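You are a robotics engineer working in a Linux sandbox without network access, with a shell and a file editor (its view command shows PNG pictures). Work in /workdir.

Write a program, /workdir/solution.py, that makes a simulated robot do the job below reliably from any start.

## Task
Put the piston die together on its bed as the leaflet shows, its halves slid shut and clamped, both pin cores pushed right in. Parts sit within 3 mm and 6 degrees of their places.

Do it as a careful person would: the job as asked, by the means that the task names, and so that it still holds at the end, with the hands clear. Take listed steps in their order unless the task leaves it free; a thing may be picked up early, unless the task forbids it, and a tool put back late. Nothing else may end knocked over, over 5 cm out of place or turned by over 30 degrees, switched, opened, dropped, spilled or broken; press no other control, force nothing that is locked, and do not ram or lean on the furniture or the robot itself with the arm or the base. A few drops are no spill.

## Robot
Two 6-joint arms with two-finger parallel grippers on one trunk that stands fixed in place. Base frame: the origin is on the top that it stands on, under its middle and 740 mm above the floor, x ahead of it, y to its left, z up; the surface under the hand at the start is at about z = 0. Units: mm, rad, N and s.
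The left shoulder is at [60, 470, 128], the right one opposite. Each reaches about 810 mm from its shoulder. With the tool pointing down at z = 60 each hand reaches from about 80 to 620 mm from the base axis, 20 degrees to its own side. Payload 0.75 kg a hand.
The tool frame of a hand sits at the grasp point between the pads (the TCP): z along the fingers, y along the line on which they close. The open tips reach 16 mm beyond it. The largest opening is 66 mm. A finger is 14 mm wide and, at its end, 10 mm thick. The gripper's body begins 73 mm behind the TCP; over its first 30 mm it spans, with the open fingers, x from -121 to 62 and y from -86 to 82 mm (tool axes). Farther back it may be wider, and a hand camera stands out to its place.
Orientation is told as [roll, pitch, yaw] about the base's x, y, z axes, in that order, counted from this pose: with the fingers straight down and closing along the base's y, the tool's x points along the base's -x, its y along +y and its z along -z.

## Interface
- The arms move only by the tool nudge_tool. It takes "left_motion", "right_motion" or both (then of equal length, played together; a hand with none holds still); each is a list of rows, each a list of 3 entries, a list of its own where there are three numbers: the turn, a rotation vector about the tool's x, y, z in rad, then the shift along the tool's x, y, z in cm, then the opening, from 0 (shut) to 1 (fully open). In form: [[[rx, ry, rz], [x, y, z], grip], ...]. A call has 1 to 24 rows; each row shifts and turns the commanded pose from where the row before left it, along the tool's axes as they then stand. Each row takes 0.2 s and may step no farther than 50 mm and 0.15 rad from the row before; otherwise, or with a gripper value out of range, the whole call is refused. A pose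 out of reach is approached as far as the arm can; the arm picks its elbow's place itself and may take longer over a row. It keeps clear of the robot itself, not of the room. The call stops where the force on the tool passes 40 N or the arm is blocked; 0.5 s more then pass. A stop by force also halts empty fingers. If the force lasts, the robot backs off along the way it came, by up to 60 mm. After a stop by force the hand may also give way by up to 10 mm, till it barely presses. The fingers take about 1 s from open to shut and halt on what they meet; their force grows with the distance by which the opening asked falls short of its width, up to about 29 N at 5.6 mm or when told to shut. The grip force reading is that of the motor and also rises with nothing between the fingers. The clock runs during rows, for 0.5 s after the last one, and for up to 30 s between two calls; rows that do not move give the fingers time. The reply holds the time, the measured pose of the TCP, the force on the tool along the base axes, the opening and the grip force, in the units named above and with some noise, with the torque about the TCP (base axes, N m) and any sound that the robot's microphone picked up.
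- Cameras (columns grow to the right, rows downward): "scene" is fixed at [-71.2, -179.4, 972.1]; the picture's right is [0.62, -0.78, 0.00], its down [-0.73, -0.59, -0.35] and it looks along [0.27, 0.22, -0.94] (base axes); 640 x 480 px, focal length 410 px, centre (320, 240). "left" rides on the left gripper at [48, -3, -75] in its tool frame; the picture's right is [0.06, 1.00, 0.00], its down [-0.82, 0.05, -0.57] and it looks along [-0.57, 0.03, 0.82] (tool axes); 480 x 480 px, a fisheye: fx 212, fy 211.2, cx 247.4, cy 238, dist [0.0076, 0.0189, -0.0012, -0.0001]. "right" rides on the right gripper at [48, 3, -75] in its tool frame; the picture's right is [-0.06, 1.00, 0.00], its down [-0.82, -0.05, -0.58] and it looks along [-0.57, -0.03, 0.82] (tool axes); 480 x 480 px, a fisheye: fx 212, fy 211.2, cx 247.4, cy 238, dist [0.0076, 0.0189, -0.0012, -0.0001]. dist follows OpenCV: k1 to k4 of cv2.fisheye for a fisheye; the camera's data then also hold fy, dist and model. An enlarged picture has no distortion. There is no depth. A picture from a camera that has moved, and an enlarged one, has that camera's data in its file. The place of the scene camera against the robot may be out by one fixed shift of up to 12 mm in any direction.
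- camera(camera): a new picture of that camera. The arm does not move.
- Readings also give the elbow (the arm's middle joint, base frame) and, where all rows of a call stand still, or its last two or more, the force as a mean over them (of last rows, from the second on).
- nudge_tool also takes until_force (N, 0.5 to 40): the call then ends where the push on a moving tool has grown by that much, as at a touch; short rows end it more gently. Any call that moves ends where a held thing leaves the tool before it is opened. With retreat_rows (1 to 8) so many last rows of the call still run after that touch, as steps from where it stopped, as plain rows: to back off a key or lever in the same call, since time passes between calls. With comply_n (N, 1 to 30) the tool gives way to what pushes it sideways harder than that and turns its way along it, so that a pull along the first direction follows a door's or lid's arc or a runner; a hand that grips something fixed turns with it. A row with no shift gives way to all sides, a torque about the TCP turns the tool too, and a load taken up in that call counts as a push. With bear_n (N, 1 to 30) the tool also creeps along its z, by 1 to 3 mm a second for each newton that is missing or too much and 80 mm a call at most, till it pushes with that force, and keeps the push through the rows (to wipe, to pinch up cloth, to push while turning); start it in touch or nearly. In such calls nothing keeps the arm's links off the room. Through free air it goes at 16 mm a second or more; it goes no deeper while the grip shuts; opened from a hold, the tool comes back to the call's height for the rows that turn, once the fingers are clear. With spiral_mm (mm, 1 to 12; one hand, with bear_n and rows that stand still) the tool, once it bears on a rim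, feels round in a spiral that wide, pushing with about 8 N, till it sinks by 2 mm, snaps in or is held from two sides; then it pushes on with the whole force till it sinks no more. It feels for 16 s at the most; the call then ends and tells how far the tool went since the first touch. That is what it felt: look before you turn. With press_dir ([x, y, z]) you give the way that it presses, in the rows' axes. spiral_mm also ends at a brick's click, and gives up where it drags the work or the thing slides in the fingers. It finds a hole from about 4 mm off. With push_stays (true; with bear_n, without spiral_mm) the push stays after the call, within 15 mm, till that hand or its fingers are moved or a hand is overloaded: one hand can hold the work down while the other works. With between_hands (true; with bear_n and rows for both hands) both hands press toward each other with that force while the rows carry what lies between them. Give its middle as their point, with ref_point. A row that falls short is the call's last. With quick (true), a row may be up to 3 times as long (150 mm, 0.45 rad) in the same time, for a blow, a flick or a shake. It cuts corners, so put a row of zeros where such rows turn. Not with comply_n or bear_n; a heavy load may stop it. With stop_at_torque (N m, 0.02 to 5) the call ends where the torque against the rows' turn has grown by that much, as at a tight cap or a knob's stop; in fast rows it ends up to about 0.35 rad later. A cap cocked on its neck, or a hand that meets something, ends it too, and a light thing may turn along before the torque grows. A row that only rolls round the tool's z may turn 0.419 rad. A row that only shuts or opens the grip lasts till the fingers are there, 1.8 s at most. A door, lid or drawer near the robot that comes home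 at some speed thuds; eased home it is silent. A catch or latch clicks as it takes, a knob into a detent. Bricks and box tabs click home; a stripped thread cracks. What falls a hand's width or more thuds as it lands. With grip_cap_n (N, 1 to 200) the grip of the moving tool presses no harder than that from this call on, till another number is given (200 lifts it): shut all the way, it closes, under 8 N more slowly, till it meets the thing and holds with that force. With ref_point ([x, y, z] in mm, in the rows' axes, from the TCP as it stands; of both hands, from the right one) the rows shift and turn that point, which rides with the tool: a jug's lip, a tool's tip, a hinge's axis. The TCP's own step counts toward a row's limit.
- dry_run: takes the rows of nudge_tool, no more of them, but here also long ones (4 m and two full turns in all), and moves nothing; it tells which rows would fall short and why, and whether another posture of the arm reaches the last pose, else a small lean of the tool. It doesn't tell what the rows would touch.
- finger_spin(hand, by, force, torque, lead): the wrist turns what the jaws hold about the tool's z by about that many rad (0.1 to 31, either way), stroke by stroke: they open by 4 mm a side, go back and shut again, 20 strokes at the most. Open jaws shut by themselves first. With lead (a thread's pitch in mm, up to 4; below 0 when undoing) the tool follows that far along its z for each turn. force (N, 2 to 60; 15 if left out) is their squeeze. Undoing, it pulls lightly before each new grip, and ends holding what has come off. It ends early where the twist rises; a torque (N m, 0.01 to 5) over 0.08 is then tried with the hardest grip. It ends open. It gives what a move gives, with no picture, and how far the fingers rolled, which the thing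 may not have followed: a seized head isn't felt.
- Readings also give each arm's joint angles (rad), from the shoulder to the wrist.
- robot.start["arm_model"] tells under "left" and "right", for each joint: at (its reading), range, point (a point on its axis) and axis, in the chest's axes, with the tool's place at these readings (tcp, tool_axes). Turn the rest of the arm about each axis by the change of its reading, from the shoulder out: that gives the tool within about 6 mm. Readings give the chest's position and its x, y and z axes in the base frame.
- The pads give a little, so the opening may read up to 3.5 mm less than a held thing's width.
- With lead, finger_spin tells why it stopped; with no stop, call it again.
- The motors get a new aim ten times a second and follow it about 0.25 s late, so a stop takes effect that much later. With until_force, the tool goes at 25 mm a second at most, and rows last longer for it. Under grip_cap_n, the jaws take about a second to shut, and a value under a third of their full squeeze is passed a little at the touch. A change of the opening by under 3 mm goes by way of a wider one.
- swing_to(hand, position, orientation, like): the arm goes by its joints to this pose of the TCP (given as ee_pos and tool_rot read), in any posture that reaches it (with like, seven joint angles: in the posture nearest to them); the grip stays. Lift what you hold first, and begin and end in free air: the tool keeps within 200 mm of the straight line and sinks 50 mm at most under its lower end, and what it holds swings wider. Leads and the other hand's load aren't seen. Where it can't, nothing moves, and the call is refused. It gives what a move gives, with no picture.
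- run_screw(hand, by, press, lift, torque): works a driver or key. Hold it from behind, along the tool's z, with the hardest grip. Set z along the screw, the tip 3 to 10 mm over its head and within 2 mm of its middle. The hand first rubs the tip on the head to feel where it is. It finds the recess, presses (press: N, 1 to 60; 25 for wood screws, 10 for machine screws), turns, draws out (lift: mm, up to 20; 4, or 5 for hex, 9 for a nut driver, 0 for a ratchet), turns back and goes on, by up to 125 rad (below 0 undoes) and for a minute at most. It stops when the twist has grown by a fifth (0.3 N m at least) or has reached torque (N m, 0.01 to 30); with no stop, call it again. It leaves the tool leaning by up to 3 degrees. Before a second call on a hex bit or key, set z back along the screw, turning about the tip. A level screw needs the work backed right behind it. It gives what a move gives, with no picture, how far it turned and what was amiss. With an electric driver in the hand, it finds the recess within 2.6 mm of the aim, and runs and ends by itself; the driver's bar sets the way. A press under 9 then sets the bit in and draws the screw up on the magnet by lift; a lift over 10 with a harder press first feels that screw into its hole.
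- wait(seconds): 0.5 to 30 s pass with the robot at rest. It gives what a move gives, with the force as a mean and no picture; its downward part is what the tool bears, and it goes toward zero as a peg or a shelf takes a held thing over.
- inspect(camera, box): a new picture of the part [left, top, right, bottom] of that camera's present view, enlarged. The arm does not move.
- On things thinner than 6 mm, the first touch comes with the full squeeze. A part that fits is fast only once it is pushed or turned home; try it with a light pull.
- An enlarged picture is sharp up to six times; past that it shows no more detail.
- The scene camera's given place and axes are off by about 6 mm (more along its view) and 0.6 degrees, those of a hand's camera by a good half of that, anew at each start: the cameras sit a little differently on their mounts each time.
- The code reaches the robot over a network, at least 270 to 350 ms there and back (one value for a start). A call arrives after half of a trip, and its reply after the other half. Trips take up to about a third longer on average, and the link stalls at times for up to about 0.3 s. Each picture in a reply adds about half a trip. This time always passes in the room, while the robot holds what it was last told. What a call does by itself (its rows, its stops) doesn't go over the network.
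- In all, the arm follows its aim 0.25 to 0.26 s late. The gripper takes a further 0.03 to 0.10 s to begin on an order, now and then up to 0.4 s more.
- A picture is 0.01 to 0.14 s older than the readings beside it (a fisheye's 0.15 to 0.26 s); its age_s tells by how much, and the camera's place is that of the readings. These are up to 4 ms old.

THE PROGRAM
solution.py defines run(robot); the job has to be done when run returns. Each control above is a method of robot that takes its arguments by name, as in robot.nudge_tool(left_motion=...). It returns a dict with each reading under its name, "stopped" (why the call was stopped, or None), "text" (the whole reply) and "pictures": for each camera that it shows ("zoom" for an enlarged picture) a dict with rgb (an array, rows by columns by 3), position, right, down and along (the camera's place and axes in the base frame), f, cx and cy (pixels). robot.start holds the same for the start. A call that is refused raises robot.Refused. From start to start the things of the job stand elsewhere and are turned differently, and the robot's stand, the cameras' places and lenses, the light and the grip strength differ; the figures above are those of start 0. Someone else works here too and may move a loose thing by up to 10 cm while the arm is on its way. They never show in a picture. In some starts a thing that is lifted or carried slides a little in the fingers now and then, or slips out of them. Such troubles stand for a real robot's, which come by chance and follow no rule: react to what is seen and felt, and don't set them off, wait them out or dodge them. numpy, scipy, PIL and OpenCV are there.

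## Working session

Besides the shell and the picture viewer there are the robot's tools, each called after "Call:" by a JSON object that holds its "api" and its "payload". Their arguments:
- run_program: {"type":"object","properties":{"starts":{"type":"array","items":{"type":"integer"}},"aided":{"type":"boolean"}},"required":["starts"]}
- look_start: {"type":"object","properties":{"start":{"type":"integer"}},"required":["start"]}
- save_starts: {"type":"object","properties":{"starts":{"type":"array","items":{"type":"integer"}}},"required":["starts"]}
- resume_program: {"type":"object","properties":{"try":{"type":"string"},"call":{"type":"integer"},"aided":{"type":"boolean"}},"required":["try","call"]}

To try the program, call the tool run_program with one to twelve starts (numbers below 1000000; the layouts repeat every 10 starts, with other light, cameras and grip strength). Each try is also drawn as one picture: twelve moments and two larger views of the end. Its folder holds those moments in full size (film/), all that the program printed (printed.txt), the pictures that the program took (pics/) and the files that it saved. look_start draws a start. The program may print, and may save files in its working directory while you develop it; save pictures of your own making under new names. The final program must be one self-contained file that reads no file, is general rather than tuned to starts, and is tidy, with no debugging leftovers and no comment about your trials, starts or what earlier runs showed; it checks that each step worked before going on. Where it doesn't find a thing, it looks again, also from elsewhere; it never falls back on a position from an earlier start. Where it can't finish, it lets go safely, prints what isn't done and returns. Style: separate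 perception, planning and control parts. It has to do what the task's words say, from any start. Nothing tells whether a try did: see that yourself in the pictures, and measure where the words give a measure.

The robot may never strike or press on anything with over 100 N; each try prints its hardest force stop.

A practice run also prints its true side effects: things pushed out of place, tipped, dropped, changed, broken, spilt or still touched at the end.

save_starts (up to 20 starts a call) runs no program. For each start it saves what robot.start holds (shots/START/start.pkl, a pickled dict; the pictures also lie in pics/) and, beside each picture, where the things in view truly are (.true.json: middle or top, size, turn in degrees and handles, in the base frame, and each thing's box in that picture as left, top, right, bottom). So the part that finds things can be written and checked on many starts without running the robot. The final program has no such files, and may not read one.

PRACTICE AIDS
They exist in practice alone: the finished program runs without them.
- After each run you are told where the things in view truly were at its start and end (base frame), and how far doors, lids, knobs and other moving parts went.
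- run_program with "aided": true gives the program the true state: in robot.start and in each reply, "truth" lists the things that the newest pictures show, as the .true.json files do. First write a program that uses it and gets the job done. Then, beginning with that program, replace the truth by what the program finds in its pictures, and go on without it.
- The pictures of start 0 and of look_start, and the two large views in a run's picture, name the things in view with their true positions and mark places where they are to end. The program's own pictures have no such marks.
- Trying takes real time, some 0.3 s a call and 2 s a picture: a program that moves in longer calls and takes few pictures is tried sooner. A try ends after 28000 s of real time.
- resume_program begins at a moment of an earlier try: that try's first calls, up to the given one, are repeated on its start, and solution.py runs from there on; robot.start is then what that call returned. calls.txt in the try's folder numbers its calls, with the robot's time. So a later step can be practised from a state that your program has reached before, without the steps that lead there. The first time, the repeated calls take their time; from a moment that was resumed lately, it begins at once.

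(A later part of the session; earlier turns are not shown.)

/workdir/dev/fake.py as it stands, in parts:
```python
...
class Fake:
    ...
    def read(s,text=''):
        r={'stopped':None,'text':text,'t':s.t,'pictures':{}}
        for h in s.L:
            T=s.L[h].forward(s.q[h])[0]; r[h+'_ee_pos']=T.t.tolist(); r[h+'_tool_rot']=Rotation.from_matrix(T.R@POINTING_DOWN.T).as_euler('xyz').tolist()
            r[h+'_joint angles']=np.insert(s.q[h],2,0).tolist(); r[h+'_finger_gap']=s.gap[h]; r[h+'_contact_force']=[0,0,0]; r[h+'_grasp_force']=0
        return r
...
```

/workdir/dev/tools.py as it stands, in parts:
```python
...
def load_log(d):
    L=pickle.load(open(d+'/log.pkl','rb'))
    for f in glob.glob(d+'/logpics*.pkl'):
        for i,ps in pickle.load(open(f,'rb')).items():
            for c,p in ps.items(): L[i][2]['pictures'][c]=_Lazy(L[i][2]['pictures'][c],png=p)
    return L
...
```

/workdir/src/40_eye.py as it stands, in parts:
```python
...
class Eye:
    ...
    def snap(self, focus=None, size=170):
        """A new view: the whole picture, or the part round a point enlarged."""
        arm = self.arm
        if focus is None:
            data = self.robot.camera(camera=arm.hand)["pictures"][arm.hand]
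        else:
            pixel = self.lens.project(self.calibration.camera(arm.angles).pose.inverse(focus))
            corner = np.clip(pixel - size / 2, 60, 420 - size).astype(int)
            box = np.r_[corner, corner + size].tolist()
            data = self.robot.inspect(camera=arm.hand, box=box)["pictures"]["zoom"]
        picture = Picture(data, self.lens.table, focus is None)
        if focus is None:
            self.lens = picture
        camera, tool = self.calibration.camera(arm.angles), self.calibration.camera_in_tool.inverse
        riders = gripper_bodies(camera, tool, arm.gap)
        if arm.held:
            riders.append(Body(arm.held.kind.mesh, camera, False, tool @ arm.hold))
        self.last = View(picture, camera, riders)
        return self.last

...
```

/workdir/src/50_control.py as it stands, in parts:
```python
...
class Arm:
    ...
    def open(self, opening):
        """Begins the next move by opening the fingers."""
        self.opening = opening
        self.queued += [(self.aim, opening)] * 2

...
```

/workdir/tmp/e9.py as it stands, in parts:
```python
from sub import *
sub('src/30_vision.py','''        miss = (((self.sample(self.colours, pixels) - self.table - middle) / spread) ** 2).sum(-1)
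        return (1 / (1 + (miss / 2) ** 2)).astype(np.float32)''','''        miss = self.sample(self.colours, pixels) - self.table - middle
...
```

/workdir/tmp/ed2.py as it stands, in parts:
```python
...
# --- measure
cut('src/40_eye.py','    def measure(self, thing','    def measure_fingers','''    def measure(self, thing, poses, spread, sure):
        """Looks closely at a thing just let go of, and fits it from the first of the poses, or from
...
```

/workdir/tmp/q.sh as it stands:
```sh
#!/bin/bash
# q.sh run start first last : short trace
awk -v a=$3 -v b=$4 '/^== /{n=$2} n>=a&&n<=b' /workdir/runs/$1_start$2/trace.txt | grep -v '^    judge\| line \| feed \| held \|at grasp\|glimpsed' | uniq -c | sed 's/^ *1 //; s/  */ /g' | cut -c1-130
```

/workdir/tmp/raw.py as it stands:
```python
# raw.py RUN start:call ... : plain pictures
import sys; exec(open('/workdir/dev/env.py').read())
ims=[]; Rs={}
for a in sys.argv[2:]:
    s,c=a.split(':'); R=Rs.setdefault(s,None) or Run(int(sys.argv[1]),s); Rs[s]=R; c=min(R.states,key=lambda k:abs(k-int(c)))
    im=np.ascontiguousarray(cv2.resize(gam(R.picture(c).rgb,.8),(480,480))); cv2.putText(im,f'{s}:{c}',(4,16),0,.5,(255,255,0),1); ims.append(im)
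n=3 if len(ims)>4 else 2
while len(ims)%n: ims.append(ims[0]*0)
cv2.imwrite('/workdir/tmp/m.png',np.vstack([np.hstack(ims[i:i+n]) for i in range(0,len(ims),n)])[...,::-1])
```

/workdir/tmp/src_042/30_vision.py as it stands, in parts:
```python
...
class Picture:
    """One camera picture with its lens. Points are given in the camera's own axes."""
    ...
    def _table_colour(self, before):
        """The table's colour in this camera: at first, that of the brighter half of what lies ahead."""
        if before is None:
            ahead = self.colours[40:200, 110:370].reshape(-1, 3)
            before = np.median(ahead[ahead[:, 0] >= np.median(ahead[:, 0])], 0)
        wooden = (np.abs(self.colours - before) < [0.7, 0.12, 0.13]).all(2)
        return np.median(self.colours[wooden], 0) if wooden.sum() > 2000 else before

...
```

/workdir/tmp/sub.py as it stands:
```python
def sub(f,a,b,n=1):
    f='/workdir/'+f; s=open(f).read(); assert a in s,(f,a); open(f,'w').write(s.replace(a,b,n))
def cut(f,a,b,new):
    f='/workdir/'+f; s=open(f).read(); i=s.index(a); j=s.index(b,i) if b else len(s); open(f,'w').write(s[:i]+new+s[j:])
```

```bash
cd /workdir; tail -qn1 runs/043_*/trace.txt | cut -c1-120; cat runs/043_start166/trace.txt | cut -c1-330 | head -60
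```

```text
end 978.5 1481.28054022789 {'swing_to': 5.2, 'nudge_tool': 788.0, 'dry_run': 33.3, 'camera': 78.7, 'inspect': 217.1}
end 1272.6 1819.1109883785248 {'swing_to': 1.3, 'nudge_tool': 912.6, 'camera': 103.8, 'dry_run': 97.6, 'inspect': 232.9}
end 972.6 1449.5935564041138 {'swing_to': 1.7, 'nudge_tool': 754.5, 'camera': 84.3, 'dry_run': 37.9, 'inspect': 216.8}
end 207.6 308.3575437068939 {'swing_to': 2.3, 'nudge_tool': 107.9, 'camera': 47.1}
end 967.7 1478.4729363918304 {'swing_to': 1.5, 'nudge_tool': 752.2, 'camera': 81.3, 'dry_run': 38.4, 'inspect': 238.4}
end 788.7 1246.9893913269043 {'swing_to': 1.4, 'nudge_tool': 332.9, 'camera': 70.1, 'dry_run': 183.9, 'inspect': 91.7}
end 902.3 1315.2967247962952 {'swing_to': 1.5, 'nudge_tool': 689.8, 'camera': 78.6, 'dry_run': 37.3, 'inspect': 181.5}
end 1005.8 1517.765512228012 {'swing_to': 1.3, 'nudge_tool': 779.9, 'camera': 82.2, 'dry_run': 36.7, 'inspect': 234.6}
end 980.0 1455.655784368515 {'swing_to': 1.5, 'nudge_tool': 752.6, 'camera': 81.7, 'dry_run': 31.6, 'inspect': 233.7}
end 919.9 1381.5094282627106 {'swing_to': 1.6, 'nudge_tool': 728.2, 'camera': 83.3, 'dry_run': 32.2, 'inspect': 197.2}
end 3278.5 10945.439148426056 {'swing_to': 1.7, 'nudge_tool': 1465.5, 'camera': 227.7, 'dry_run': 457.0, 'inspect': 411.
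end 1056.0 1592.4266848564148 {'swing_to': 1.6, 'nudge_tool': 813.3, 'camera': 85.4, 'dry_run': 57.6, 'inspect': 217.3}
drops ()
  [13] look failed
  [15] look failed
  [17] look failed
  [19] look failed
  [21] look failed
  [23] look failed
looking round: the bed isn't to be seen
  [33] look failed
  [35] look failed
  [37] look failed
  [39] look failed
  [41] look failed
  [43] look failed
looking round: the bed isn't to be seen
  [53] look failed
  [55] look failed
  [57] look failed
  [59] look failed
  [61] look failed
  [63] look failed
looking round: the bed isn't to be seen
Not done: right side core, left side core, wedge core, left half, right half, far clamp, near clamp, left pin core, right pin core, ring insert, left dowel, right dowel, foam filter, crown die, pouring cup, feeder sleeve
end 207.6 308.3575437068939 {'swing_to': 2.3, 'nudge_tool': 107.9, 'camera': 47.1}
```

```bash
cd /workdir; tmp/q.sh 043 168 6 6 | head -90
```

```text
== 6 near clamp at call 165 t=386 wall=578 cpu=76
 [166] grasp left 3.70 30.00 0.03 0.00 near clamp
 [174] look failed
near clamp: the clamp slipped out of the fingers
 [182] found clamp [65.38 5.65 9.04] 92.26 80.84
 [185] grasp left 13.32 30.00 22.27 20.00 [349.25 116.78 7.95 90. ]
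 [191] !! None None left hand out of reach, approached as far as the arm can: row 4 (row 4: the arm would meet the robot's body; s
near clamp: something keeps the fingers from the clamp
 [200] found clamp [65.57 5.92 8.08] 90.01 81.67
near clamp: no grasp reaches the clamp
 [228] found clamp [65.22 5.63 9.28] 92.55 80.55
near clamp: no grasp reaches the clamp
 [251] found clamp [64.83 5.24 10.89] 96.87 79.48
near clamp: no grasp reaches the clamp
 [270] found clamp [64.64 5.28 11.51] 97.00 79.16
near clamp: no grasp reaches the clamp
 [291] found clamp [65.63 5.93 8.03] 90.02 81.69
near clamp: no grasp reaches the clamp
 [319] found clamp [65.27 5.63 9.21] 92.27 80.62
near clamp: no grasp reaches the clamp
Not done: near clamp, left pin core, right pin core, ring insert, left dowel, right dowel, foam filter, crown die, pouring cup, fe
end 788.7 1246.9893913269043 {'swing_to': 1.4, 'nudge_tool': 332.9, 'camera': 70.1, 'dry_run': 183.9, 'inspect': 91.7}
```

```bash
cd /workdir; tmp/q.sh 043 173 14 14 | head -120; tmp/q.sh 043 164 14 14 | head -40
```

```text
== 14 pouring cup at call 390 t=867 wall=1223 cpu=123
 [391] grasp right 3.52 41.50 0.02 0.00 pouring cup
pouring cup: the pouring cup slipped out of the fingers
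 [411] found pouring cup [ 32.28 -204.22 39.47] 179.94 -145.70
 [412] grasp right 2.34 41.50 0.06 0.00 [ 260. -150. 39.8 180. ]
 [420] look failed
 [426] look failed
 [436] look failed
 [436] found pouring cup [ 261.85 -147.52 39.61] 179.60 -111.70
 [437] grasp right 2.33 41.50 0.40 0.00 [ 310. -150. 39.8 180. ]
 [446] look failed
 [450] look failed
 [452] look failed
 [462] look failed
 [462] found pouring cup [ 311.26 -149.14 39.51] 179.68 -27.30
 [463] grasp right 2.35 41.50 0.32 0.00 [ 260. -150. 39.8 180. ]
 [471] look failed
 [474] look failed
 [476] look failed
 [487] look failed
 [487] found pouring cup [ 261.08 -148.74 39.71] 179.86 -135.71
 [488] grasp right 2.15 41.50 0.14 0.00 [ 310. -150. 39.8 180. ]
 [496] look failed
 [499] look failed
 [500] look failed
 [502] look failed
pouring cup: the pouring cup can't be brought into the right grasp
 [513] look failed
 [513] found pouring cup [ 310.86 -149.76 39.37] 179.63 11.56
 [514] grasp right 2.57 41.50 0.37 0.00 [ 260. -150. 39.8 180. ]
 [522] look failed
 [525] look failed
 [527] look failed
 [538] look failed
 [538] found pouring cup [ 259.19 -150.06 39.71] 179.86 -106.05
 [539] grasp right 2.14 41.50 0.14 0.00 [ 310. -150. 39.8 180. ]
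 [546] look failed
 [550] look failed
 [552] look failed
 [562] look failed
 [562] found pouring cup [ 310.8 -148.72 39.67] 179.87 -83.36
 [563] grasp right 2.17 41.50 0.13 0.00 [ 260. -150. 39.8 180. ]
 [570] look failed
 [574] look failed
 [576] look failed
 [586] found pouring cup [ 259.64 -149.49 39.11] 179.56 -27.05
 [587] grasp right 2.88 41.50 0.44 0.00 [ 310. -150. 39.8 180. ]
 [595] look failed
 [598] look failed
 [600] look failed
pouring cup: the pouring cup can't be brought into the right grasp
 [612] look failed
 [612] found pouring cup [ 311.23 -149.05 39.2 ] 179.71 -8.97
 [613] grasp right 2.73 41.50 0.29 0.00 [ 260. -150. 39.8 180. ]
 [622] look failed
 [625] look failed
 [627] look failed
 [638] look failed
 [638] found pouring cup [ 260.26 -149.14 39.64] 179.85 -121.25
 [639] grasp right 2.22 41.50 0.15 0.00 [ 310. -150. 39.8 180. ]
 [646] look failed
 [650] look failed
 [652] look failed
 [662] look failed
 [662] found pouring cup [ 310.34 -149.25 39.63] 179.85 -110.45
 [663] grasp right 2.22 41.50 0.15 0.00 [ 260. -150. 39.8 180. ]
 [671] look failed
 [675] look failed
 [677] look failed
 [687] look failed
 [687] found pouring cup [ 259.27 -149.35 39.64] 179.87 -154.45
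 [688] grasp right 2.20 41.50 0.13 0.00 [ 310. -150. 39.8 180. ]
 [698] look failed
 [701] look failed
 [702] look failed
 [704] look failed
pouring cup: the pouring cup can't be brought into the right grasp
 [715] look failed
 [715] found pouring cup [ 310.58 -149.43 39.63] 179.88 -85.20
 [716] grasp right 2.20 41.50 0.12 0.00 [ 260. -150. 39.8 180. ]
 [723] look failed
 [727] look failed
 [729] look failed
 [739] look failed
 [739] found pouring cup [ 259.59 -149.06 39.67] 179.89 -109.04
 [740] grasp right 2.17 41.50 0.11 0.00 [ 310. -150. 39.8 180. ]
 [747] look failed
 [751] look failed
 [753] look failed
 [763] look failed
 [763] found pouring cup [ 310.51 -149.03 39.2 ] 179.63 37.24
 [764] grasp right 2.80 41.50 0.37 0.00 [ 260. -150. 39.8 180. ]
 [775] look failed
 [780] look failed
 [790] look failed
 [790] found pouring cup [ 261.48 -149.57 39.66] 179.88 -129.69
 [791] grasp right 2.19 41.50 0.12 0.00 [ 310. -150. 39.8 180. ]
 [799] look failed
 [802] look failed
 [803] look failed
 [805] look failed
pouring cup: the pouring cup can't be brought into the right grasp
 [816] look failed
 [816] found pouring cup [ 310.1 -148.98 39.33] 179.62 20.10
 [817] grasp right 2.65 41.50 0.38 0.00 [ 260. -150. 39.8 180. ]
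 [825] look failed
 [828] look failed
 [830] look failed
 [841] look failed
 [841] found pouring cup [ 260.83 -149.1 39.22] 179.72 -11.16
 [842] grasp right 2.70 41.50 0.28 0.00 [ 310. -150. 39.8 180. ]
 [850] look failed
 [853] look failed
 [855] look failed
 [866] look failed
 [866] found pouring cup [ 309.99 -149.57 39.63] 179.89 -87.78
 [867] grasp right 2.20 41.50 0.11 0.00 [ 260. -150. 39.8 180. ]
 [874] look failed
 [878] look failed
 [880] look failed
== 14 pouring cup at call 383 t=874 wall=1263 cpu=127
 [384] grasp right 3.65 41.50 0.03 0.00 pouring cup
 [391] look failed
pouring cup: the pouring cup slipped out of the fingers
 [400] look failed
 [400] found pouring cup [ 24.91 -280.37 15.88] 80.84 -138.76
 [402] grasp right 13.01 41.50 31.84 49.00 pouring cup
 [407] !! None None right hand out of reach, approached as far as the arm can: row 8 (row 8: the arm would meet the robot's body; 
pouring cup: something keeps the fingers from the pouring cup
 [415] look failed
 [415] found pouring cup [ 25.07 -280.22 15.86] 80.78 -138.82
 [418] grasp right 23.01 41.50 39.78 41.00 pouring cup
 [423] !! None None right hand out of reach, approached as far as the arm can: row 4 (row 4: the arm would meet the robot's body; 
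pouring cup: something keeps the fingers from the pouring cup
 [431] look failed
 [431] found pouring cup [ 25.24 -280.22 15.95] 80.76 -138.84
 [439] grasp right 25.43 41.50 31.76 49.00 [ 260. -150. 0. 0.]
 [453] look failed
 [455] look failed
 [465] found pouring cup [ 260.45 -150.05 0.33] 0.08 -0.01
 [466] grasp right 3.76 41.50 0.08 0.00 pouring cup
 [474] look failed
 [487] done [-0.05 -0.72 0.73] 0.54
```

```bash
cd /workdir; export OMP_NUM_THREADS=1; python tmp/raw.py 43 166:4 166:6 166:13 166:15 166:17 166:19; cat dev/resurvey.py; sed -n 1,140p src/35_find.py
```

```text
"""resurvey.py RUN[:start]...: replays the survey's perception on logged pictures."""
exec(open('/workdir/dev/env.py').read()); exec(open('/workdir/dev/truth.py').read())
import time
class Rp:
    class Refused(Exception): pass
    def __init__(s,L): s.L=L; s.start=L[0][2]; s.i={'left':0,'right':0}
    def swing_to(s,**k): return s.start
    def nxt(s,h): return next(i for i in range(s.i[h]+1,len(s.L)) if s.L[i][0]=='camera' and s.L[i][1]['camera']==h)
    def camera(s,camera): s.i[camera]=s.nxt(camera); return s.L[s.i[camera]][2]
def travel(self,pose,opening=None):
    r=self.arm.robot; i=r.nxt(self.arm.hand)
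    while r.L[i][0]!='nudge_tool': i-=1
    self.arm._note(r.L[i][2]); self.calibration.travel(300)
Hand.travel=travel; Hand.park=lambda s:None
_l=Eye.look
def look(s,f=None):
    v=_l(s,f)
    if v is None: print(' look failed',s.arm.hand,s.robot.i)
    return v
Eye.look=look
for a in sys.argv[1:]:
    a=a.split(':'); d=glob.glob(f"/workdir/runs/{int(a[0]):03d}_start{(a+['*'])[1]}")[0]; t0=time.time()
    job=Job(Rp(load_log(d))); job.survey(); T=true_poses(int(d.split('start')[1])); M=T[0][1]@job.bench.bed.pose.inverse; worst=(0,'')
    for t in job.bench.known():
        p=M@t.pose; e=min(np.linalg.norm(p(t.kind.mesh.centre)-q(t.kind.mesh.centre)) for n,q in T if n==t.name); worst=max(worst,(round(e,1),t.name))
    print(d[-14:],'missing',[t.name for t in job.bench.things if t.pose is None],'worst',worst,'bed',job.bench.bed.pose.t,round(job.bench.bed.pose.yaw,1),'leaf',job.bench.leaflet and (job.bench.leaflet.t,job.bench.leaflet.yaw),f'{time.time()-t0:.0f}s',flush=True)
# =============================================================================================
# Perception: finding things and keeping track of them
# =============================================================================================

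# How far a thing's place may be from the last estimate (mm and degrees, along and about x, y, z).
FIXED = (0.15, 0.15, 0.02, 0.01, 0.01, 0.1)
STANDING = (1.5, 1.5, 0.1, 0.1, 0.1, 1.5)
SLIDING = (0.3, 0.4, 0.02, 0.02, 0.02, 0.5)
SEATED = (0.4, 0.4, 0.4, 0.7, 0.7, 0.7)
FOUND = (2.0, 2.0, 0.3, 0.2, 0.2, 2.0)
GUESSED = (6.0, 6.0, 0.3, 0.2, 0.2, 10.0)
FREE = (4.0, 4.0, 4.0, 6.0, 6.0, 6.0)


def covariance_of(spread):
    return np.linalg.inv(information_of(spread))


class Thing:
    """A part or fixture on the bench; its pose is None while it isn't known to lie anywhere."""

    def __init__(self, name):
        self.name, self.kind = name, KINDS[name]
        self.pose = self.covariance = self.drift = self.former = self.lost_at = None
        self.loose = name != "bed" and name not in SEATS
        self.sighted = self.doubted = self.fitted = self.fallen = False
        self.way_out, self.tried, self.vain_searches = UP, [], 0

    def put(self, pose, spread, drift):
        self.pose, self.covariance, self.drift = pose, covariance_of(spread), drift
        self.doubted = False

    def lift(self):
        self.former, self.pose = self.pose or self.former, None

    def lose(self, at, fallen=False):
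        self.lift()
        self.lost_at, self.way_out, self.fallen = at, UP, self.fallen or fallen

    def body(self, matched=True):
        placement = Placement(self.pose)
        if matched and self.drift is not None:
            placement.information = np.linalg.inv(self.covariance + covariance_of(self.drift))
        return Body(self.kind.mesh, placement, matched)

    @property
    def centre(self):
        return self.pose(self.kind.mesh.centre)

    @property
    def socketed(self):
        """Whether the thing was taken out of a socket."""
        return self.name in ("side core", "wedge core", "dowel") and self.former.tilt < 10


class View:
    """A picture, the camera's placement, and the bodies that ride with the camera."""

    def __init__(self, picture, camera, riders):
        self.picture, self.camera, self.riders = picture, camera, riders

    def fixed(self):
        camera = Placement(self.camera.pose)
        return View(self.picture, camera,
                    [Body(body.mesh, camera, False, body.offset) for body in self.riders])

    def with_bodies(self, bodies):
        return self.picture, self.camera, bodies + self.riders

    def pixels(self, points):
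        return self.picture.project(self.camera.pose.inverse(points))

    def backdrop(self, pixels, known, floor):
        """Where, in a grid of pixels, a floor of this height should show beside the gripper and
        the known bodies, and how much the picture is like that floor there."""
        grid = np.stack(np.meshgrid(*(np.arange(1.5, n, 4) for n in self.picture.size)), -1)
        pose = self.camera.pose
        rays = self.picture.rays(grid.reshape(-1, 2)) @ pose.R.T
        depth, owner, _, materials = cast(self.riders + list(known), pose.t, rays)
        height = np.where(owner < 0, 0.0, pose.t[2] + depth * rays[:, 2]) - floor
        on_floor = (owner < 0) & (floor == 0) | (owner >= len(self.riders)) & (floor > 0) & (abs(height - 3) < 6)
        share, likeness = 0.0, 0.0
        for material in np.unique(np.r_[TABLE, materials[on_floor]]):
            own = np.float32(on_floor & (materials == material)).reshape(grid.shape[:2])
            own = self.picture.sample(cv2.blur(own, (2, 2), anchor=(0, 0)), (pixels - 3.5) / 4)
            share, likeness = share + own, np.maximum(likeness, (own > 0) * self.picture.likeness(pixels, material))
        return (share > 0.8) & self.picture.shows(pixels), likeness

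    def colour_match(self, body, others):
        """How well the visible surface of a body has its colours, and how much of it is visible."""
        kind_points = body.mesh.points[body.mesh.fans]
        random = np.random.default_rng(0)
        area = np.linalg.norm(np.cross(*(kind_points[:, k] - kind_points[:, 0] for k in (1, 2))), axis=1)
        chosen = kind_points[random.choice(len(area), 400, p=area / area.sum())]
        points = body.pose((random.dirichlet([1, 1, 1], 400)[:, :, None] * chosen).sum(1))
        eye, pixels = self.camera.pose.t, self.pixels(points)
        rays = unit(points - eye)
        on_body = cast([body], eye, rays)[1] == 0
        _, owner, _, materials = cast([body] + others + self.riders, eye, rays)
        seen = (owner == 0) & self.picture.shows(pixels)
        likeness = np.zeros(len(points))
        for material in np.unique(materials[seen]):
            own = seen & (materials == material)
            likeness[own] = self.picture.likeness(pixels[None, own], material)[0]
        return likeness.sum() / max(seen.sum(), 1), seen.sum() / max(on_body.sum(), 1)

    def sees_through(self, body, others):
        """Whether the edges of other bodies that a body would hide show all the same."""
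        points = EdgePoints(*self.with_bodies([Body(other.mesh, other.placement) for other in others]), 3.0)
        eye = self.camera.pose.t
        ways = points.in_world() - eye
        points.keep(cast([body], eye, unit(ways))[0] < np.linalg.norm(ways, axis=1))
        if len(points) < 12:
            return False
        points.search(3)
        hit, sought = points.support()
        return hit > 0.62 * sought


def aim_camera(view, bodies, reach):
    """Turns the camera so that the bodies' edges shift onto the picture's."""
    points = EdgePoints(*view.with_bodies(bodies), 8.0)
    if len(points) > 20:
        middle = points.pixels().mean(0)
        old, new = view.picture.rays([middle, middle + best_shift(points, reach)])
        view.camera.pose = view.camera.pose @ Pose(R=turn(np.cross(new, old)))


class Search:
    """Looks for a kind of thing in a view, by laying its outline over a map of the colours."""

    AREA = (-90.0, 560.0, -560.0, 560.0)

    def __init__(self, view, kind, floor, height, known):
        self.eye, self.kind, self.floor, self.height = view.camera.pose.t, kind, floor, height
        x0, x1, y0, y1 = self.AREA
        self.corner, self.cell = np.array([x0, y0]), kind.spacing / 0.8
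        self.reach = int(1.25 * kind.whole.radius / self.cell) + 6
        grid = np.stack(np.meshgrid(np.arange(x0, x1, self.cell), np.arange(y0, y1, self.cell),
                                    [height], indexing="ij"), -1)[:, :, 0]
```

View /workdir/tmp/m.png

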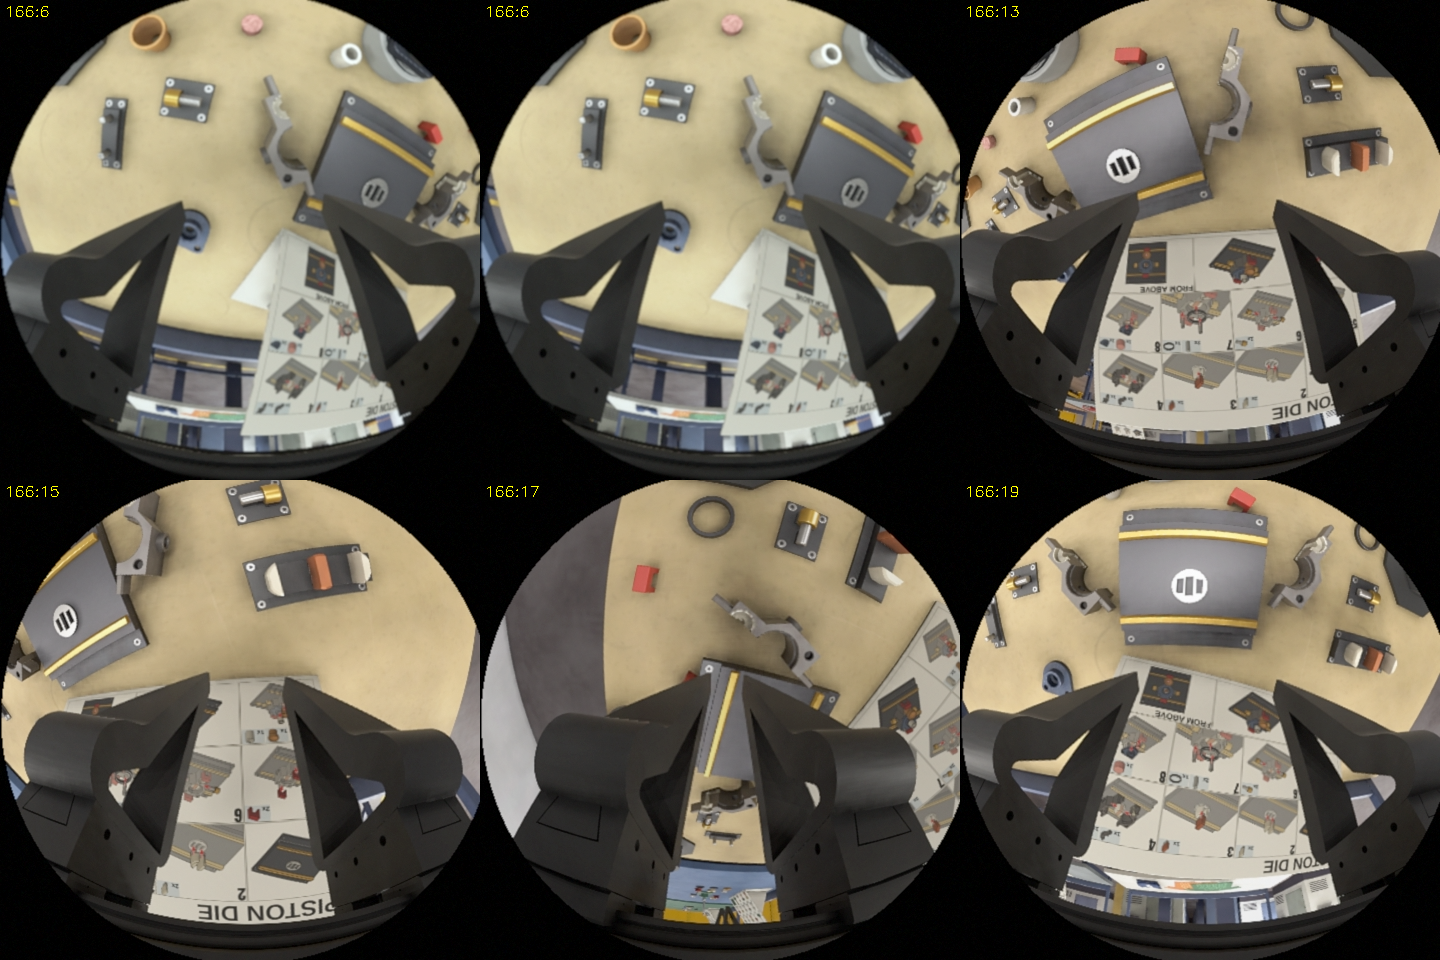

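```bash
cd /workdir; export OMP_NUM_THREADS=1; cat > tmp/tc.py <<'EOF'
exec(open('/workdir/dev/env.py').read())
import pickle
L=load_log(glob.glob('/workdir/runs/043_start166')[0])
ims=[]
for h in ('left','right'):
    p=Picture(L[0][2]['pictures'][h]); print(h,'start',p.table,L[0][2][h+'_ee_pos']); t=p.table; ims.append(p.rgb)
    for i,(n,k,r) in enumerate(L[:24]):
        if n=='camera' and k['camera']==h:
            p=Picture(r['pictures'][h],t); t=p.table; print(i,t,Picture(r['pictures'][h]).table)
cv2.imwrite('/workdir/tmp/m.png',np.hstack(ims)[...,::-1])
EOF
python tmp/tc.py; sed -n 140,264p src/35_find.py
```

```text
left start [5.1  0.05 0.11] [351.9, 29.2, 217.6]
13 [4.98 0.04 0.09] [5.03 0.13 0.3 ]
15 [4.92 0.04 0.08] [5.1  0.13 0.3 ]
17 [4.61 0.04 0.01] [4.96 0.13 0.3 ]
19 [4.83 0.03 0.06] [5.11 0.13 0.3 ]
21 [4.77 0.04 0.06] [5.04 0.13 0.3 ]
23 [4.9  0.04 0.08] [5.   0.13 0.3 ]
right start [5.31 0.07 0.27] [336.3, -248.0, 268.1]
6 [5.18 0.07 0.28] [5.18 0.07 0.28]
8 [5.25 0.07 0.27] [5.25 0.07 0.27]
10 [5.29 0.07 0.28] [5.29 0.07 0.28]
                                    [height], indexing="ij"), -1)[:, :, 0]
        pixels = view.pixels(grid)
        seen, bare = view.backdrop(pixels, known, floor)
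        seen &= unit(self.eye - grid)[..., 2] > 0.55
        self.maps = {material: np.where(seen, view.picture.likeness(pixels, material), np.float32(0.15))
                     for material in np.unique(kind.looks[1])}
        self.maps[TABLE] = np.where(seen, bare, np.float32(0.55))

    def _templates(self, pose, eye):
        """For each material, weights that reward it where it should show: the floor's round about."""
        points, materials, reach = pose(self.kind.looks[0]), self.kind.looks[1], self.reach
        order = np.argsort(points[:, 2])
        flat = eye + (points - eye) * (self.height - eye[2]) / np.minimum(points[:, 2:] - eye[2], -20)
        cells = np.rint((flat[order, :2] - pose(self.kind.whole.centre)[:2]) / self.cell)
        cells = np.clip(cells.astype(int) + reach, 0, 2 * reach)
        shown = np.zeros((2 * reach + 1,) * 2, np.uint8)
        shown[cells[:, 0], cells[:, 1]] = materials[order]
        inside = (shown != TABLE).astype(np.uint8)
        halo = cv2.dilate(inside, np.ones((9, 9))) > cv2.dilate(inside, np.ones((3, 3)))
        counts = {material: (shown == material).sum() for material in self.maps if material != TABLE}
        total = sum(math.sqrt(count) for count in counts.values())
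        weights = {material: 0.5 * (shown == material) / (math.sqrt(max(count, 1)) * total)
                   for material, count in counts.items()}
        weights[TABLE] = 0.5 * (halo / halo.sum() - inside / inside.sum())
        return weights

    def _score(self, maps, weights):
        return sum(cv2.filter2D(maps[material], -1, weights[material].astype(np.float32),
                                borderType=cv2.BORDER_REPLICATE) for material in maps)

    def _resting(self, R, cell):
        return self.kind.resting(R, np.r_[self.corner + self.cell * np.array(cell), self.floor])

    def _seeds(self, turns, count):
        """The cells where the thing, seen from straight above, fits best in some turn."""
        merit = np.max([self._score(self.maps, self._templates(self._resting(R, (0, 0)), np.r_[self.corner, 1e5]))
                        for R in turns[::2]], 0)
        merit = cv2.GaussianBlur(merit, (0, 0), 1.0)
        peaks = np.argwhere(merit == cv2.dilate(merit, np.ones((self.reach // 2 * 2 + 1,) * 2)))
        return [cell for cell in peaks[np.argsort(-merit[tuple(peaks.T)])[:count]]
                if merit[tuple(cell)] > 0.6 * merit.max()]

    def matches(self, turns, seeds=4):
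        """(score, pose) of the best place round each seed for each turn."""
        found, play = [], self.reach // 2
        for cell in self._seeds(turns, seeds):
            low = np.maximum(cell - self.reach - play, 0)
            window = tuple(slice(*ends) for ends in zip(low, cell + self.reach + play + 1))
            maps = {material: image[window] for material, image in self.maps.items()}
            for R in turns:
                score = self._score(maps, self._templates(self._resting(R, cell), self.eye))
                best = low + np.unravel_index(score.argmax(), score.shape)
                found.append((float(score.max()), self._resting(R, best)))
        return found


def turns_of(kind, rest=np.eye(3), span=360.0):
    """The different turns of a thing that rests this way up."""
    upright = abs(rest[2, 2]) > 0.9
    if upright and kind.repeats == 0:
        return [rest]
    span = min(span, 360.0 / kind.repeats if upright else 360.0)
    count = math.ceil(span / np.clip(800 / kind.whole.radius, 6, 20))
    return [about_z(span * ((k + 0.5) / count - 0.5)) @ rest for k in range(count)]


def candidates(views, kind, turns, known, floor=0.0, count=5):
    """The likeliest distinct poses of a kind of thing in the views, beside the known bodies."""
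    height = floor + np.ptp(kind.whole.points @ turns[0][2]) / 2
    found = [match for view in views for match in Search(view, kind, floor, height, known).matches(turns)]
    best = []
    for score, pose in sorted(found, key=lambda match: -match[0]):
        apart = [pose.minus(other) for other in best]
        if score > 0.25 and all(np.linalg.norm(step[:3]) > 12 or np.linalg.norm(step[3:]) > 0.5
                                for step in apart):
            best.append(pose)
        if len(best) == count:
            break
    return best


def judge(views, mesh, placement, others, reaches=(8, 4, 3)):
    """Fits a body to views whose cameras are known. Gives its share of edges that are found
    and how well its colours match, in the views that show enough of it."""
    body = Body(mesh, placement)
    views = [view.fixed() for view in views]
    views = [view for view in views if view.colour_match(body, others)[1] > 0.25]
    if not views:
        return 0.0, 0.0
    point_sets = fit([view.with_bodies([body] + others) for view in views], reaches, 3.0)
    hit, sought = np.sum([points.support(body) for points in point_sets], 0)
    colour, visible = np.array([view.colour_match(body, others) for view in views]).T
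    return hit / max(sought, 15), float(colour @ visible / max(visible.sum(), 1e-6))


def buried(points, bodies):
    """Whether a good part of the points lie under the table's top or under that of the bodies."""
    eye = points.mean(0) + 1000 * UP
    covered = cast(bodies, eye, unit(points - eye))[0] < np.linalg.norm(points - eye, axis=1) - 2.5
    return (covered | (points[:, 2] < -2.5)).mean() > 0.08


def find_leaflet(views, known):
    """The leaflet's pose: its foot is where, ahead of the bed, bare table gives way to paper."""
    cell, corner = 4.0, np.array([200.0, -480.0])
    grid = np.stack(np.meshgrid(np.arange(corner[0], 660, cell), np.arange(corner[1], 481, cell),
                                [0.0], indexing="ij"), -1)[:, :, 0]
    paper, count = 0.0, 0.3
    for view in views:
        pixels = view.pixels(grid)
        seen, bare = view.backdrop(pixels, known, 0.0)
        paper = paper + seen * (view.picture.likeness(pixels, CREAM) - bare)
        count = count + seen
    paper = np.float32(paper / count)
    offsets = np.stack(np.meshgrid(np.arange(-40, 41), np.arange(-70, 71), [0], indexing="ij"), -1)[:, :, 0]
    best = (0.0, None)
    for yaw in np.arange(-26, 26.1, 1.5):
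        x, y, _ = np.moveaxis(cell * offsets @ about_z(yaw), -1, 0)
        card, round_about = (x > 0) & (x < 30) & (abs(y) < 214), (abs(x) < 30) & (abs(y) < 260)
        score = cv2.filter2D(paper, -1, np.float32(2.0 * card - round_about) / round_about.sum(),
                             borderType=cv2.BORDER_CONSTANT)
        if score.max() > best[0]:
            x, y = corner + cell * np.array(np.unravel_index(score.argmax(), score.shape))
            best = (score.max(), placed(x, y, 0, yaw))
    return best[1] if best[0] > 0.15 else None
```

View /workdir/tmp/m.png

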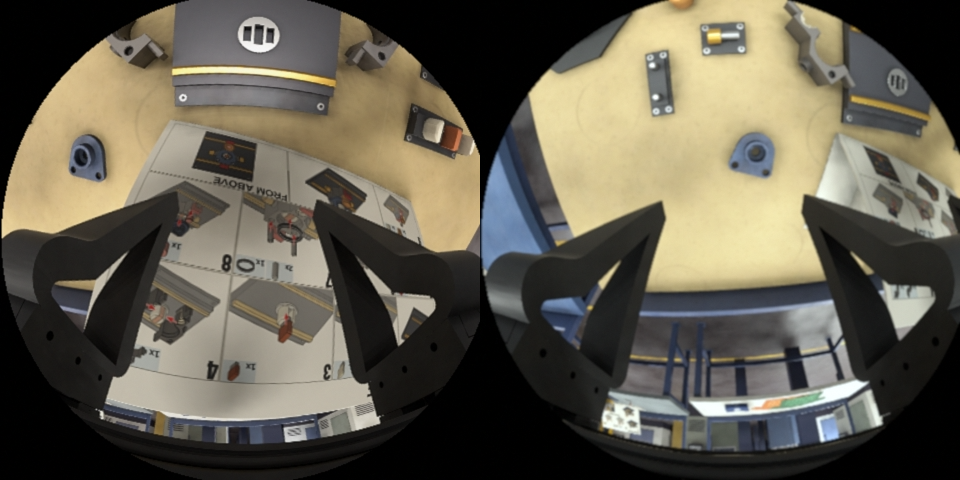

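```bash
cd /workdir/tmp; cat > ed3.py <<'EOF'
from sub import *
cut('src/30_vision.py','''        """The table's colour in this camera''','''        wooden =''','''        """The table's colour in this camera: at first, that of what is bright and yellow ahead."""
        if before is None:
            ahead = self.colours[40:200, 80:400].reshape(-1, 3)
            for channel in (0, 2):
                ahead = ahead[ahead[:, channel] >= np.median(ahead[:, channel])]
            before = np.median(ahead, 0)
''')
sub('src/40_eye.py','picture = Picture(data, self.lens.table, focus is None)','picture = Picture(data, self.lens.table if self.calibration.anchored else None, focus is None)')
EOF
python ed3.py; cd ..; export OMP_NUM_THREADS=1; cat > tmp/tc.py <<'EOF'
exec(open('/workdir/dev/env.py').read())
import pickle
for d in sorted(glob.glob('/workdir/runs/04[13]_start*')):
  L=pickle.load(open(d+'/log.pkl','rb')); P=pickle.load(open(d+'/logpics0.pkl','rb')); out=[]
  for h in ('left','right'):
    T=[]
    for i,(n,k,r) in enumerate(L[:24]):
        if i==0 or n=='camera' and k['camera']==h and len(T)<4:
            T.append(Picture({**r['pictures'][h],'rgb':cv2.imdecode(P[i][h],1)}).table)
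    T=np.array(T); out.append(f'{np.median(T,0)} {np.abs(T-np.median(T,0)).max(0)}')
  print(d[-3:],*out)
EOF
python tmp/tc.py; cat dev/fallplans.py
```

```text
144 [4.99 0.11 0.26] [0.05 0.   0.  ] [5.03 0.09 0.24] [0.07 0.   0.01]
145 [5.01 0.13 0.31] [0.07 0.   0.  ] [5.17 0.13 0.3 ] [0.04 0.   0.01]
146 [5.04 0.15 0.29] [0.1 0.  0. ] [5.   0.18 0.3 ] [0.1 0.  0. ]
147 [5.02 0.13 0.31] [0.04 0.   0.  ] [4.99 0.13 0.31] [0.05 0.   0.01]
148 [5.17 0.13 0.29] [0.07 0.   0.01] [5.17 0.1  0.27] [0.06 0.   0.  ]
149 [5.02 0.13 0.3 ] [0.1  0.   0.01] [5.12 0.1  0.26] [0.08 0.   0.01]
150 [5.04 0.15 0.32] [0.13 0.   0.  ] [5.12 0.11 0.27] [0.07 0.   0.01]
151 [4.9  0.15 0.29] [0.04 0.   0.  ] [5.26 0.14 0.26] [0.06 0.   0.01]
152 [4.98 0.1  0.25] [0.06 0.   0.  ] [5.01 0.12 0.27] [0.1 0.  0. ]
153 [5.11 0.18 0.3 ] [0.09 0.   0.  ] [5.24 0.18 0.32] [0.17 0.01 0.01]
154 [5.15 0.12 0.23] [0.03 0.   0.01] [5.26 0.07 0.2 ] [0.05 0.   0.  ]
t98 [4.9  0.21 0.38] [0.09 0.   0.  ] [4.85 0.2  0.36] [0.09 0.   0.  ]
157 [4.93 0.18 0.37] [0.08 0.   0.  ] [5.05 0.15 0.34] [0.07 0.   0.01]
164 [5.05 0.12 0.26] [0.07 0.   0.  ] [5.19 0.14 0.28] [0.1  0.   0.01]
165 [5.02 0.17 0.33] [0.04 0.   0.01] [4.98 0.14 0.31] [0.01 0.   0.  ]
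166 [5.06 0.13 0.3 ] [0.1 0.  0. ] [5.27 0.07 0.28] [0.09 0.   0.  ]
167 [5.1  0.14 0.28] [0.17 0.   0.  ] [5.28 0.09 0.27] [0.15 0.   0.01]
168 [5.   0.15 0.32] [0.04 0.   0.  ] [5.02 0.16 0.33] [0.08 0.   0.  ]
169 [4.89 0.12 0.3 ] [0.06 0.   0.  ] [5.02 0.11 0.31] [0.1  0.   0.01]
170 [4.91 0.17 0.34] [0.09 0.   0.  ] [5.08 0.14 0.31] [0.03 0.   0.01]
171 [5.07 0.11 0.28] [0.07 0.   0.  ] [5.23 0.15 0.3 ] [0.06 0.   0.01]
172 [5.03 0.11 0.26] [0.1 0.  0. ] [4.98 0.14 0.28] [0.15 0.   0.  ]
173 [4.89 0.15 0.3 ] [0.15 0.   0.  ] [5.03 0.12 0.31] [0.05 0.   0.  ]
174 [4.97 0.17 0.34] [0.06 0.   0.  ] [5.08 0.12 0.32] [0.11 0.   0.01]
"""fallplans.py layout n seats...: plans grasps for toppled parts at random places."""
import sys; argv=sys.argv; __name__='x'; exec(open('/workdir/dev/plans.py').read())
n,N=int(argv[1]),int(argv[2]); job=make(n); rng=np.random.default_rng(1); want=[int(a) for a in argv[3:]]
for k,seat in enumerate(job.seats):
    t=job.part_for(seat); home=t.pose
    for ri,rest in enumerate(TOPPLED.get(t.name,[]) if k in want else []):
        out=[]; t0=time.time()
        for _ in range(N):
            while True:
                xy=home.t[:2]+rng.uniform(0,1)*(seat.pose.t[:2]-home.t[:2])+rng.normal(size=2)*30; R=about_z(rng.uniform(0,360))@rest; b=job.bench.bed.pose.inverse(np.r_[xy,0])
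                fl=BED_TOP if -60<b[0]<35 and 45<abs(b[1])<80 else 0
                P=Pose(np.r_[xy-(R@t.kind.mesh.centre)[:2],fl-(t.kind.mesh.points@R[2]).min()],R); O=job.hands[0].obstacles(t).low; O=O[O[:,2]>fl+.5]; Q=P(t.kind.mesh.points)
                if np.linalg.norm(O[:,None,:2]-Q[None,::3,:2],axis=2).min()>4 and (fl or not(-125<b[0]<100 and abs(b[1])<108)): break
            t.pose=P; t.tried=[]; t.doubted=False
            o=''
            try:
                for _ in range(4):
                    h,g,goal=job.choose(t,seat); o+=f'{h.arm.hand[0]}{g.cost:.0f}'
                    o+='' if goal.label else f'/{goal.pose.tilt:.0f}'
                    if goal.label: break
                    t.pose=t.kind.resting(about_z(goal.pose.yaw),np.r_[goal.pose(t.kind.mesh.centre)[:2],goal.pose(t.kind.mesh.points)[:,2].min()]) if "half" in t.name and goal.pose.tilt<30 else goal.pose if t.name!="side core" or abs(goal.pose.R[2,0])<.9 else t.kind.resting(goal.pose.R@about_z(84*(1 if (goal.pose.R@about_z(84))[2,1]<-.9 else -1)),np.r_[goal.pose(t.kind.mesh.centre)[:2],goal.pose(t.kind.mesh.points)[:,2].min()]); o+='>' if goal.pose.t[2]<21 or abs(goal.pose.t[1]-job.bench.bed.pose.t[1])>98 else '}'
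                out.append(o+'b'*(fl>0))
            except Trouble: out.append(o+f'NONE({xy[0]:.0f},{xy[1]:.0f},{fl:.0f},{np.degrees(np.arctan2(R[1,2],R[0,2])):.0f})')
        print(k,seat.label,ri,' '.join(out),f'{time.time()-t0:.0f}s',flush=True)
    t.put(seat.pose,SEATED,SEATED); t.fitted=True
```

```bash
cd /workdir; export OMP_NUM_THREADS=1; python - <<'EOF'
import pickle,numpy as np
np.set_printoptions(precision=2,suppress=True,linewidth=170)
L=pickle.load(open('runs/043_start168/log.pkl','rb'))
for i in range(172,228):
    n,k,r=L[i]
    if n in('camera','inspect'): continue
    t=' | '.join(l for l in r['text'].split('\n') if ':' not in l[:24] or 'reach' in l or 'meet' in l)
    print(i,n,[ (a[0],len(b)) for a,b in k.items() if 'motion' in a],r.get('left_ee_pos'),r.get('left_tool_rot'),t[:330] if n=='dry_run' or 'meet' in t else '')
EOF
```

```text
172 nudge_tool [('l', 7)] [75.5, 200.4, 37.3] [0.025, -0.021, 0.149] 
173 nudge_tool [('l', 2)] [75.1, 200.5, 36.8] [0.022, -0.024, 0.152] 
175 nudge_tool [('l', 24)] [79.5, 176.1, 129.2] [0.038, -0.012, -0.169] 
176 dry_run [('l', 7)] None None every row is in reach
177 nudge_tool [('l', 11)] [74.5, 176.5, 164.6] [0.035, -0.001, -0.433] 
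179 dry_run [('l', 16)] None None every row is in reach
180 nudge_tool [('l', 20)] [72.1, 25.3, 119.3] [0.023, -0.003, -0.429] 
183 dry_run [('l', 19)] None None left hand would fall short: row 9, 10 (row 9: the arm would meet the robot's body; short by 5.0 mm and 0.0 rad; another posture of the arm reaches the last pose)
184 dry_run [('l', 23)] None None left hand would fall short: row 13, 14 (row 13: the arm would meet the robot's body; short by 23.0 mm and 0.0 rad; another posture of the arm reaches the last pose)
185 dry_run [('l', 20)] None None every row is in reach
186 nudge_tool [('l', 24)] [75.7, 41.5, 121.2] [-0.03, 0.365, 1.32] 
187 nudge_tool [('l', 7)] [75.1, 42.8, 73.5] [-0.033, 0.368, 1.314] 
189 nudge_tool [('l', 8)] [72.9, 38.4, 33.6] [-0.026, 0.366, 1.316] 
191 nudge_tool [('l', 7)] [73.2, 39.1, 26.0] [-0.019, 0.36, 1.321] left hand out of reach, approached as far as the arm can: row 4 (row 4: the arm would meet the robot's body; short by 4.0 mm and 0.0 rad) | left joints allow a turn about the tool's z of: [1.92, -0.175]
192 nudge_tool [('l', 9)] [73.6, 43.0, 48.6] [-0.005, 0.335, 1.321] 
193 dry_run [('l', 21)] None None every row is in reach
194 nudge_tool [('l', 24)] [73.8, 24.4, 168.9] [0.026, -0.011, -0.424] 
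195 nudge_tool [('l', 1)] [73.8, 24.3, 169.0] [0.024, -0.011, -0.424] 
197 dry_run [('l', 6)] None None every row is in reach
198 nudge_tool [('l', 10)] [71.7, 23.8, 116.3] [0.021, -0.007, -0.435] 
201 dry_run [('l', 19)] None None left hand would fall short: row 7, 8 (row 7: the arm would meet the robot's body; short by 8.0 mm and 0.0 rad; another posture of the arm reaches the last pose)
202 dry_run [('l', 19)] None None left hand would fall short: row 9, 10 (row 9: the arm would meet the robot's body; short by 13.0 mm and 0.0 rad; another posture of the arm reaches the last pose)
203 dry_run [('l', 19)] None None left hand would fall short: row 10, 11 (row 10: the arm would meet the robot's body; short by 12.0 mm and 0.0 rad; another posture of the arm reaches the last pose)
204 dry_run [('l', 24)] None None left hand would fall short: row 12, 13 (row 12: the arm would meet the robot's body; short by 27.0 mm and 0.0 rad; another posture of the arm reaches the last pose)
205 dry_run [('l', 24)] None None left hand would fall short: row 14, 15 (row 14: the arm would meet the robot's body; short by 31.0 mm and 0.017 rad; another posture of the arm reaches the last pose)
206 dry_run [('l', 17)] None None left hand would fall short: row 10, 11 (row 10: the arm would meet the robot's body; short by 46.0 mm and 0.0 rad; another posture of the arm reaches the last pose)
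207 dry_run [('l', 19)] None None left hand would fall short: row 8 (row 8: the arm would meet the robot's body; short by 28.0 mm and 0.0 rad; another posture of the arm reaches the last pose)
208 dry_run [('l', 22)] None None left hand would fall short: row 8, 9 (row 8: the arm would meet the robot's body; short by 46.0 mm and 0.0 rad; another posture of the arm reaches the last pose)
209 dry_run [('l', 20)] None None left hand would fall short: row 10, 11 (row 10: the arm would meet the robot's body; short by 12.0 mm and 0.0 rad; another posture of the arm reaches the last pose)
210 dry_run [('l', 22)] None None left hand would fall short: row 10, 11 (row 10: the arm would meet the robot's body; short by 31.0 mm and 0.0 rad; another posture of the arm reaches the last pose)
211 dry_run [('l', 21)] None None left hand would fall short: row 8, 9 (row 8: the arm would meet the robot's body; short by 44.0 mm and 0.0 rad; another posture of the arm reaches the last pose)
212 dry_run [('l', 19)] None None left hand would fall short: row 7, 8 (row 7: the arm would meet the robot's body; short by 8.0 mm and 0.0 rad; another posture of the arm reaches the last pose)
213 dry_run [('l', 19)] None None left hand would fall short: row 9, 10 (row 9: the arm would meet the robot's body; short by 13.0 mm and 0.0 rad; another posture of the arm reaches the last pose)
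214 dry_run [('l', 19)] None None left hand would fall short: row 10, 11 (row 10: the arm would meet the robot's body; short by 12.0 mm and 0.0 rad; another posture of the arm reaches the last pose)
215 dry_run [('l', 24)] None None left hand would fall short: row 12, 13 (row 12: the arm would meet the robot's body; short by 27.0 mm and 0.0 rad; another posture of the arm reaches the last pose)
216 dry_run [('l', 19)] None None left hand would fall short: row 11 (row 11: the arm would meet the robot's body; short by 28.0 mm and 0.0 rad; another posture of the arm reaches the last pose)
217 dry_run [('l', 24)] None None left hand would fall short: row 14, 15 (row 14: the arm would meet the robot's body; short by 31.0 mm and 0.017 rad; another posture of the arm reaches the last pose)
218 dry_run [('l', 17)] None None left hand would fall short: row 10, 11 (row 10: the arm would meet the robot's body; short by 46.0 mm and 0.0 rad; another posture of the arm reaches the last pose)
219 dry_run [('l', 19)] None None left hand would fall short: row 8 (row 8: the arm would meet the robot's body; short by 28.0 mm and 0.0 rad; another posture of the arm reaches the last pose)
220 dry_run [('l', 22)] None None left hand would fall short: row 8, 9 (row 8: the arm would meet the robot's body; short by 46.0 mm and 0.0 rad; another posture of the arm reaches the last pose)
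221 nudge_tool [('l', 9)] [71.3, 24.3, 147.4] [0.021, -0.004, -0.433] 
222 dry_run [('l', 5)] None None every row is in reach
223 nudge_tool [('l', 9)] [71.8, 25.8, 169.0] [0.028, -0.003, -0.427] 
225 dry_run [('l', 6)] None None every row is in reach
226 nudge_tool [('l', 10)] [72.1, 24.4, 117.7] [0.024, 0.0, -0.428] 
```

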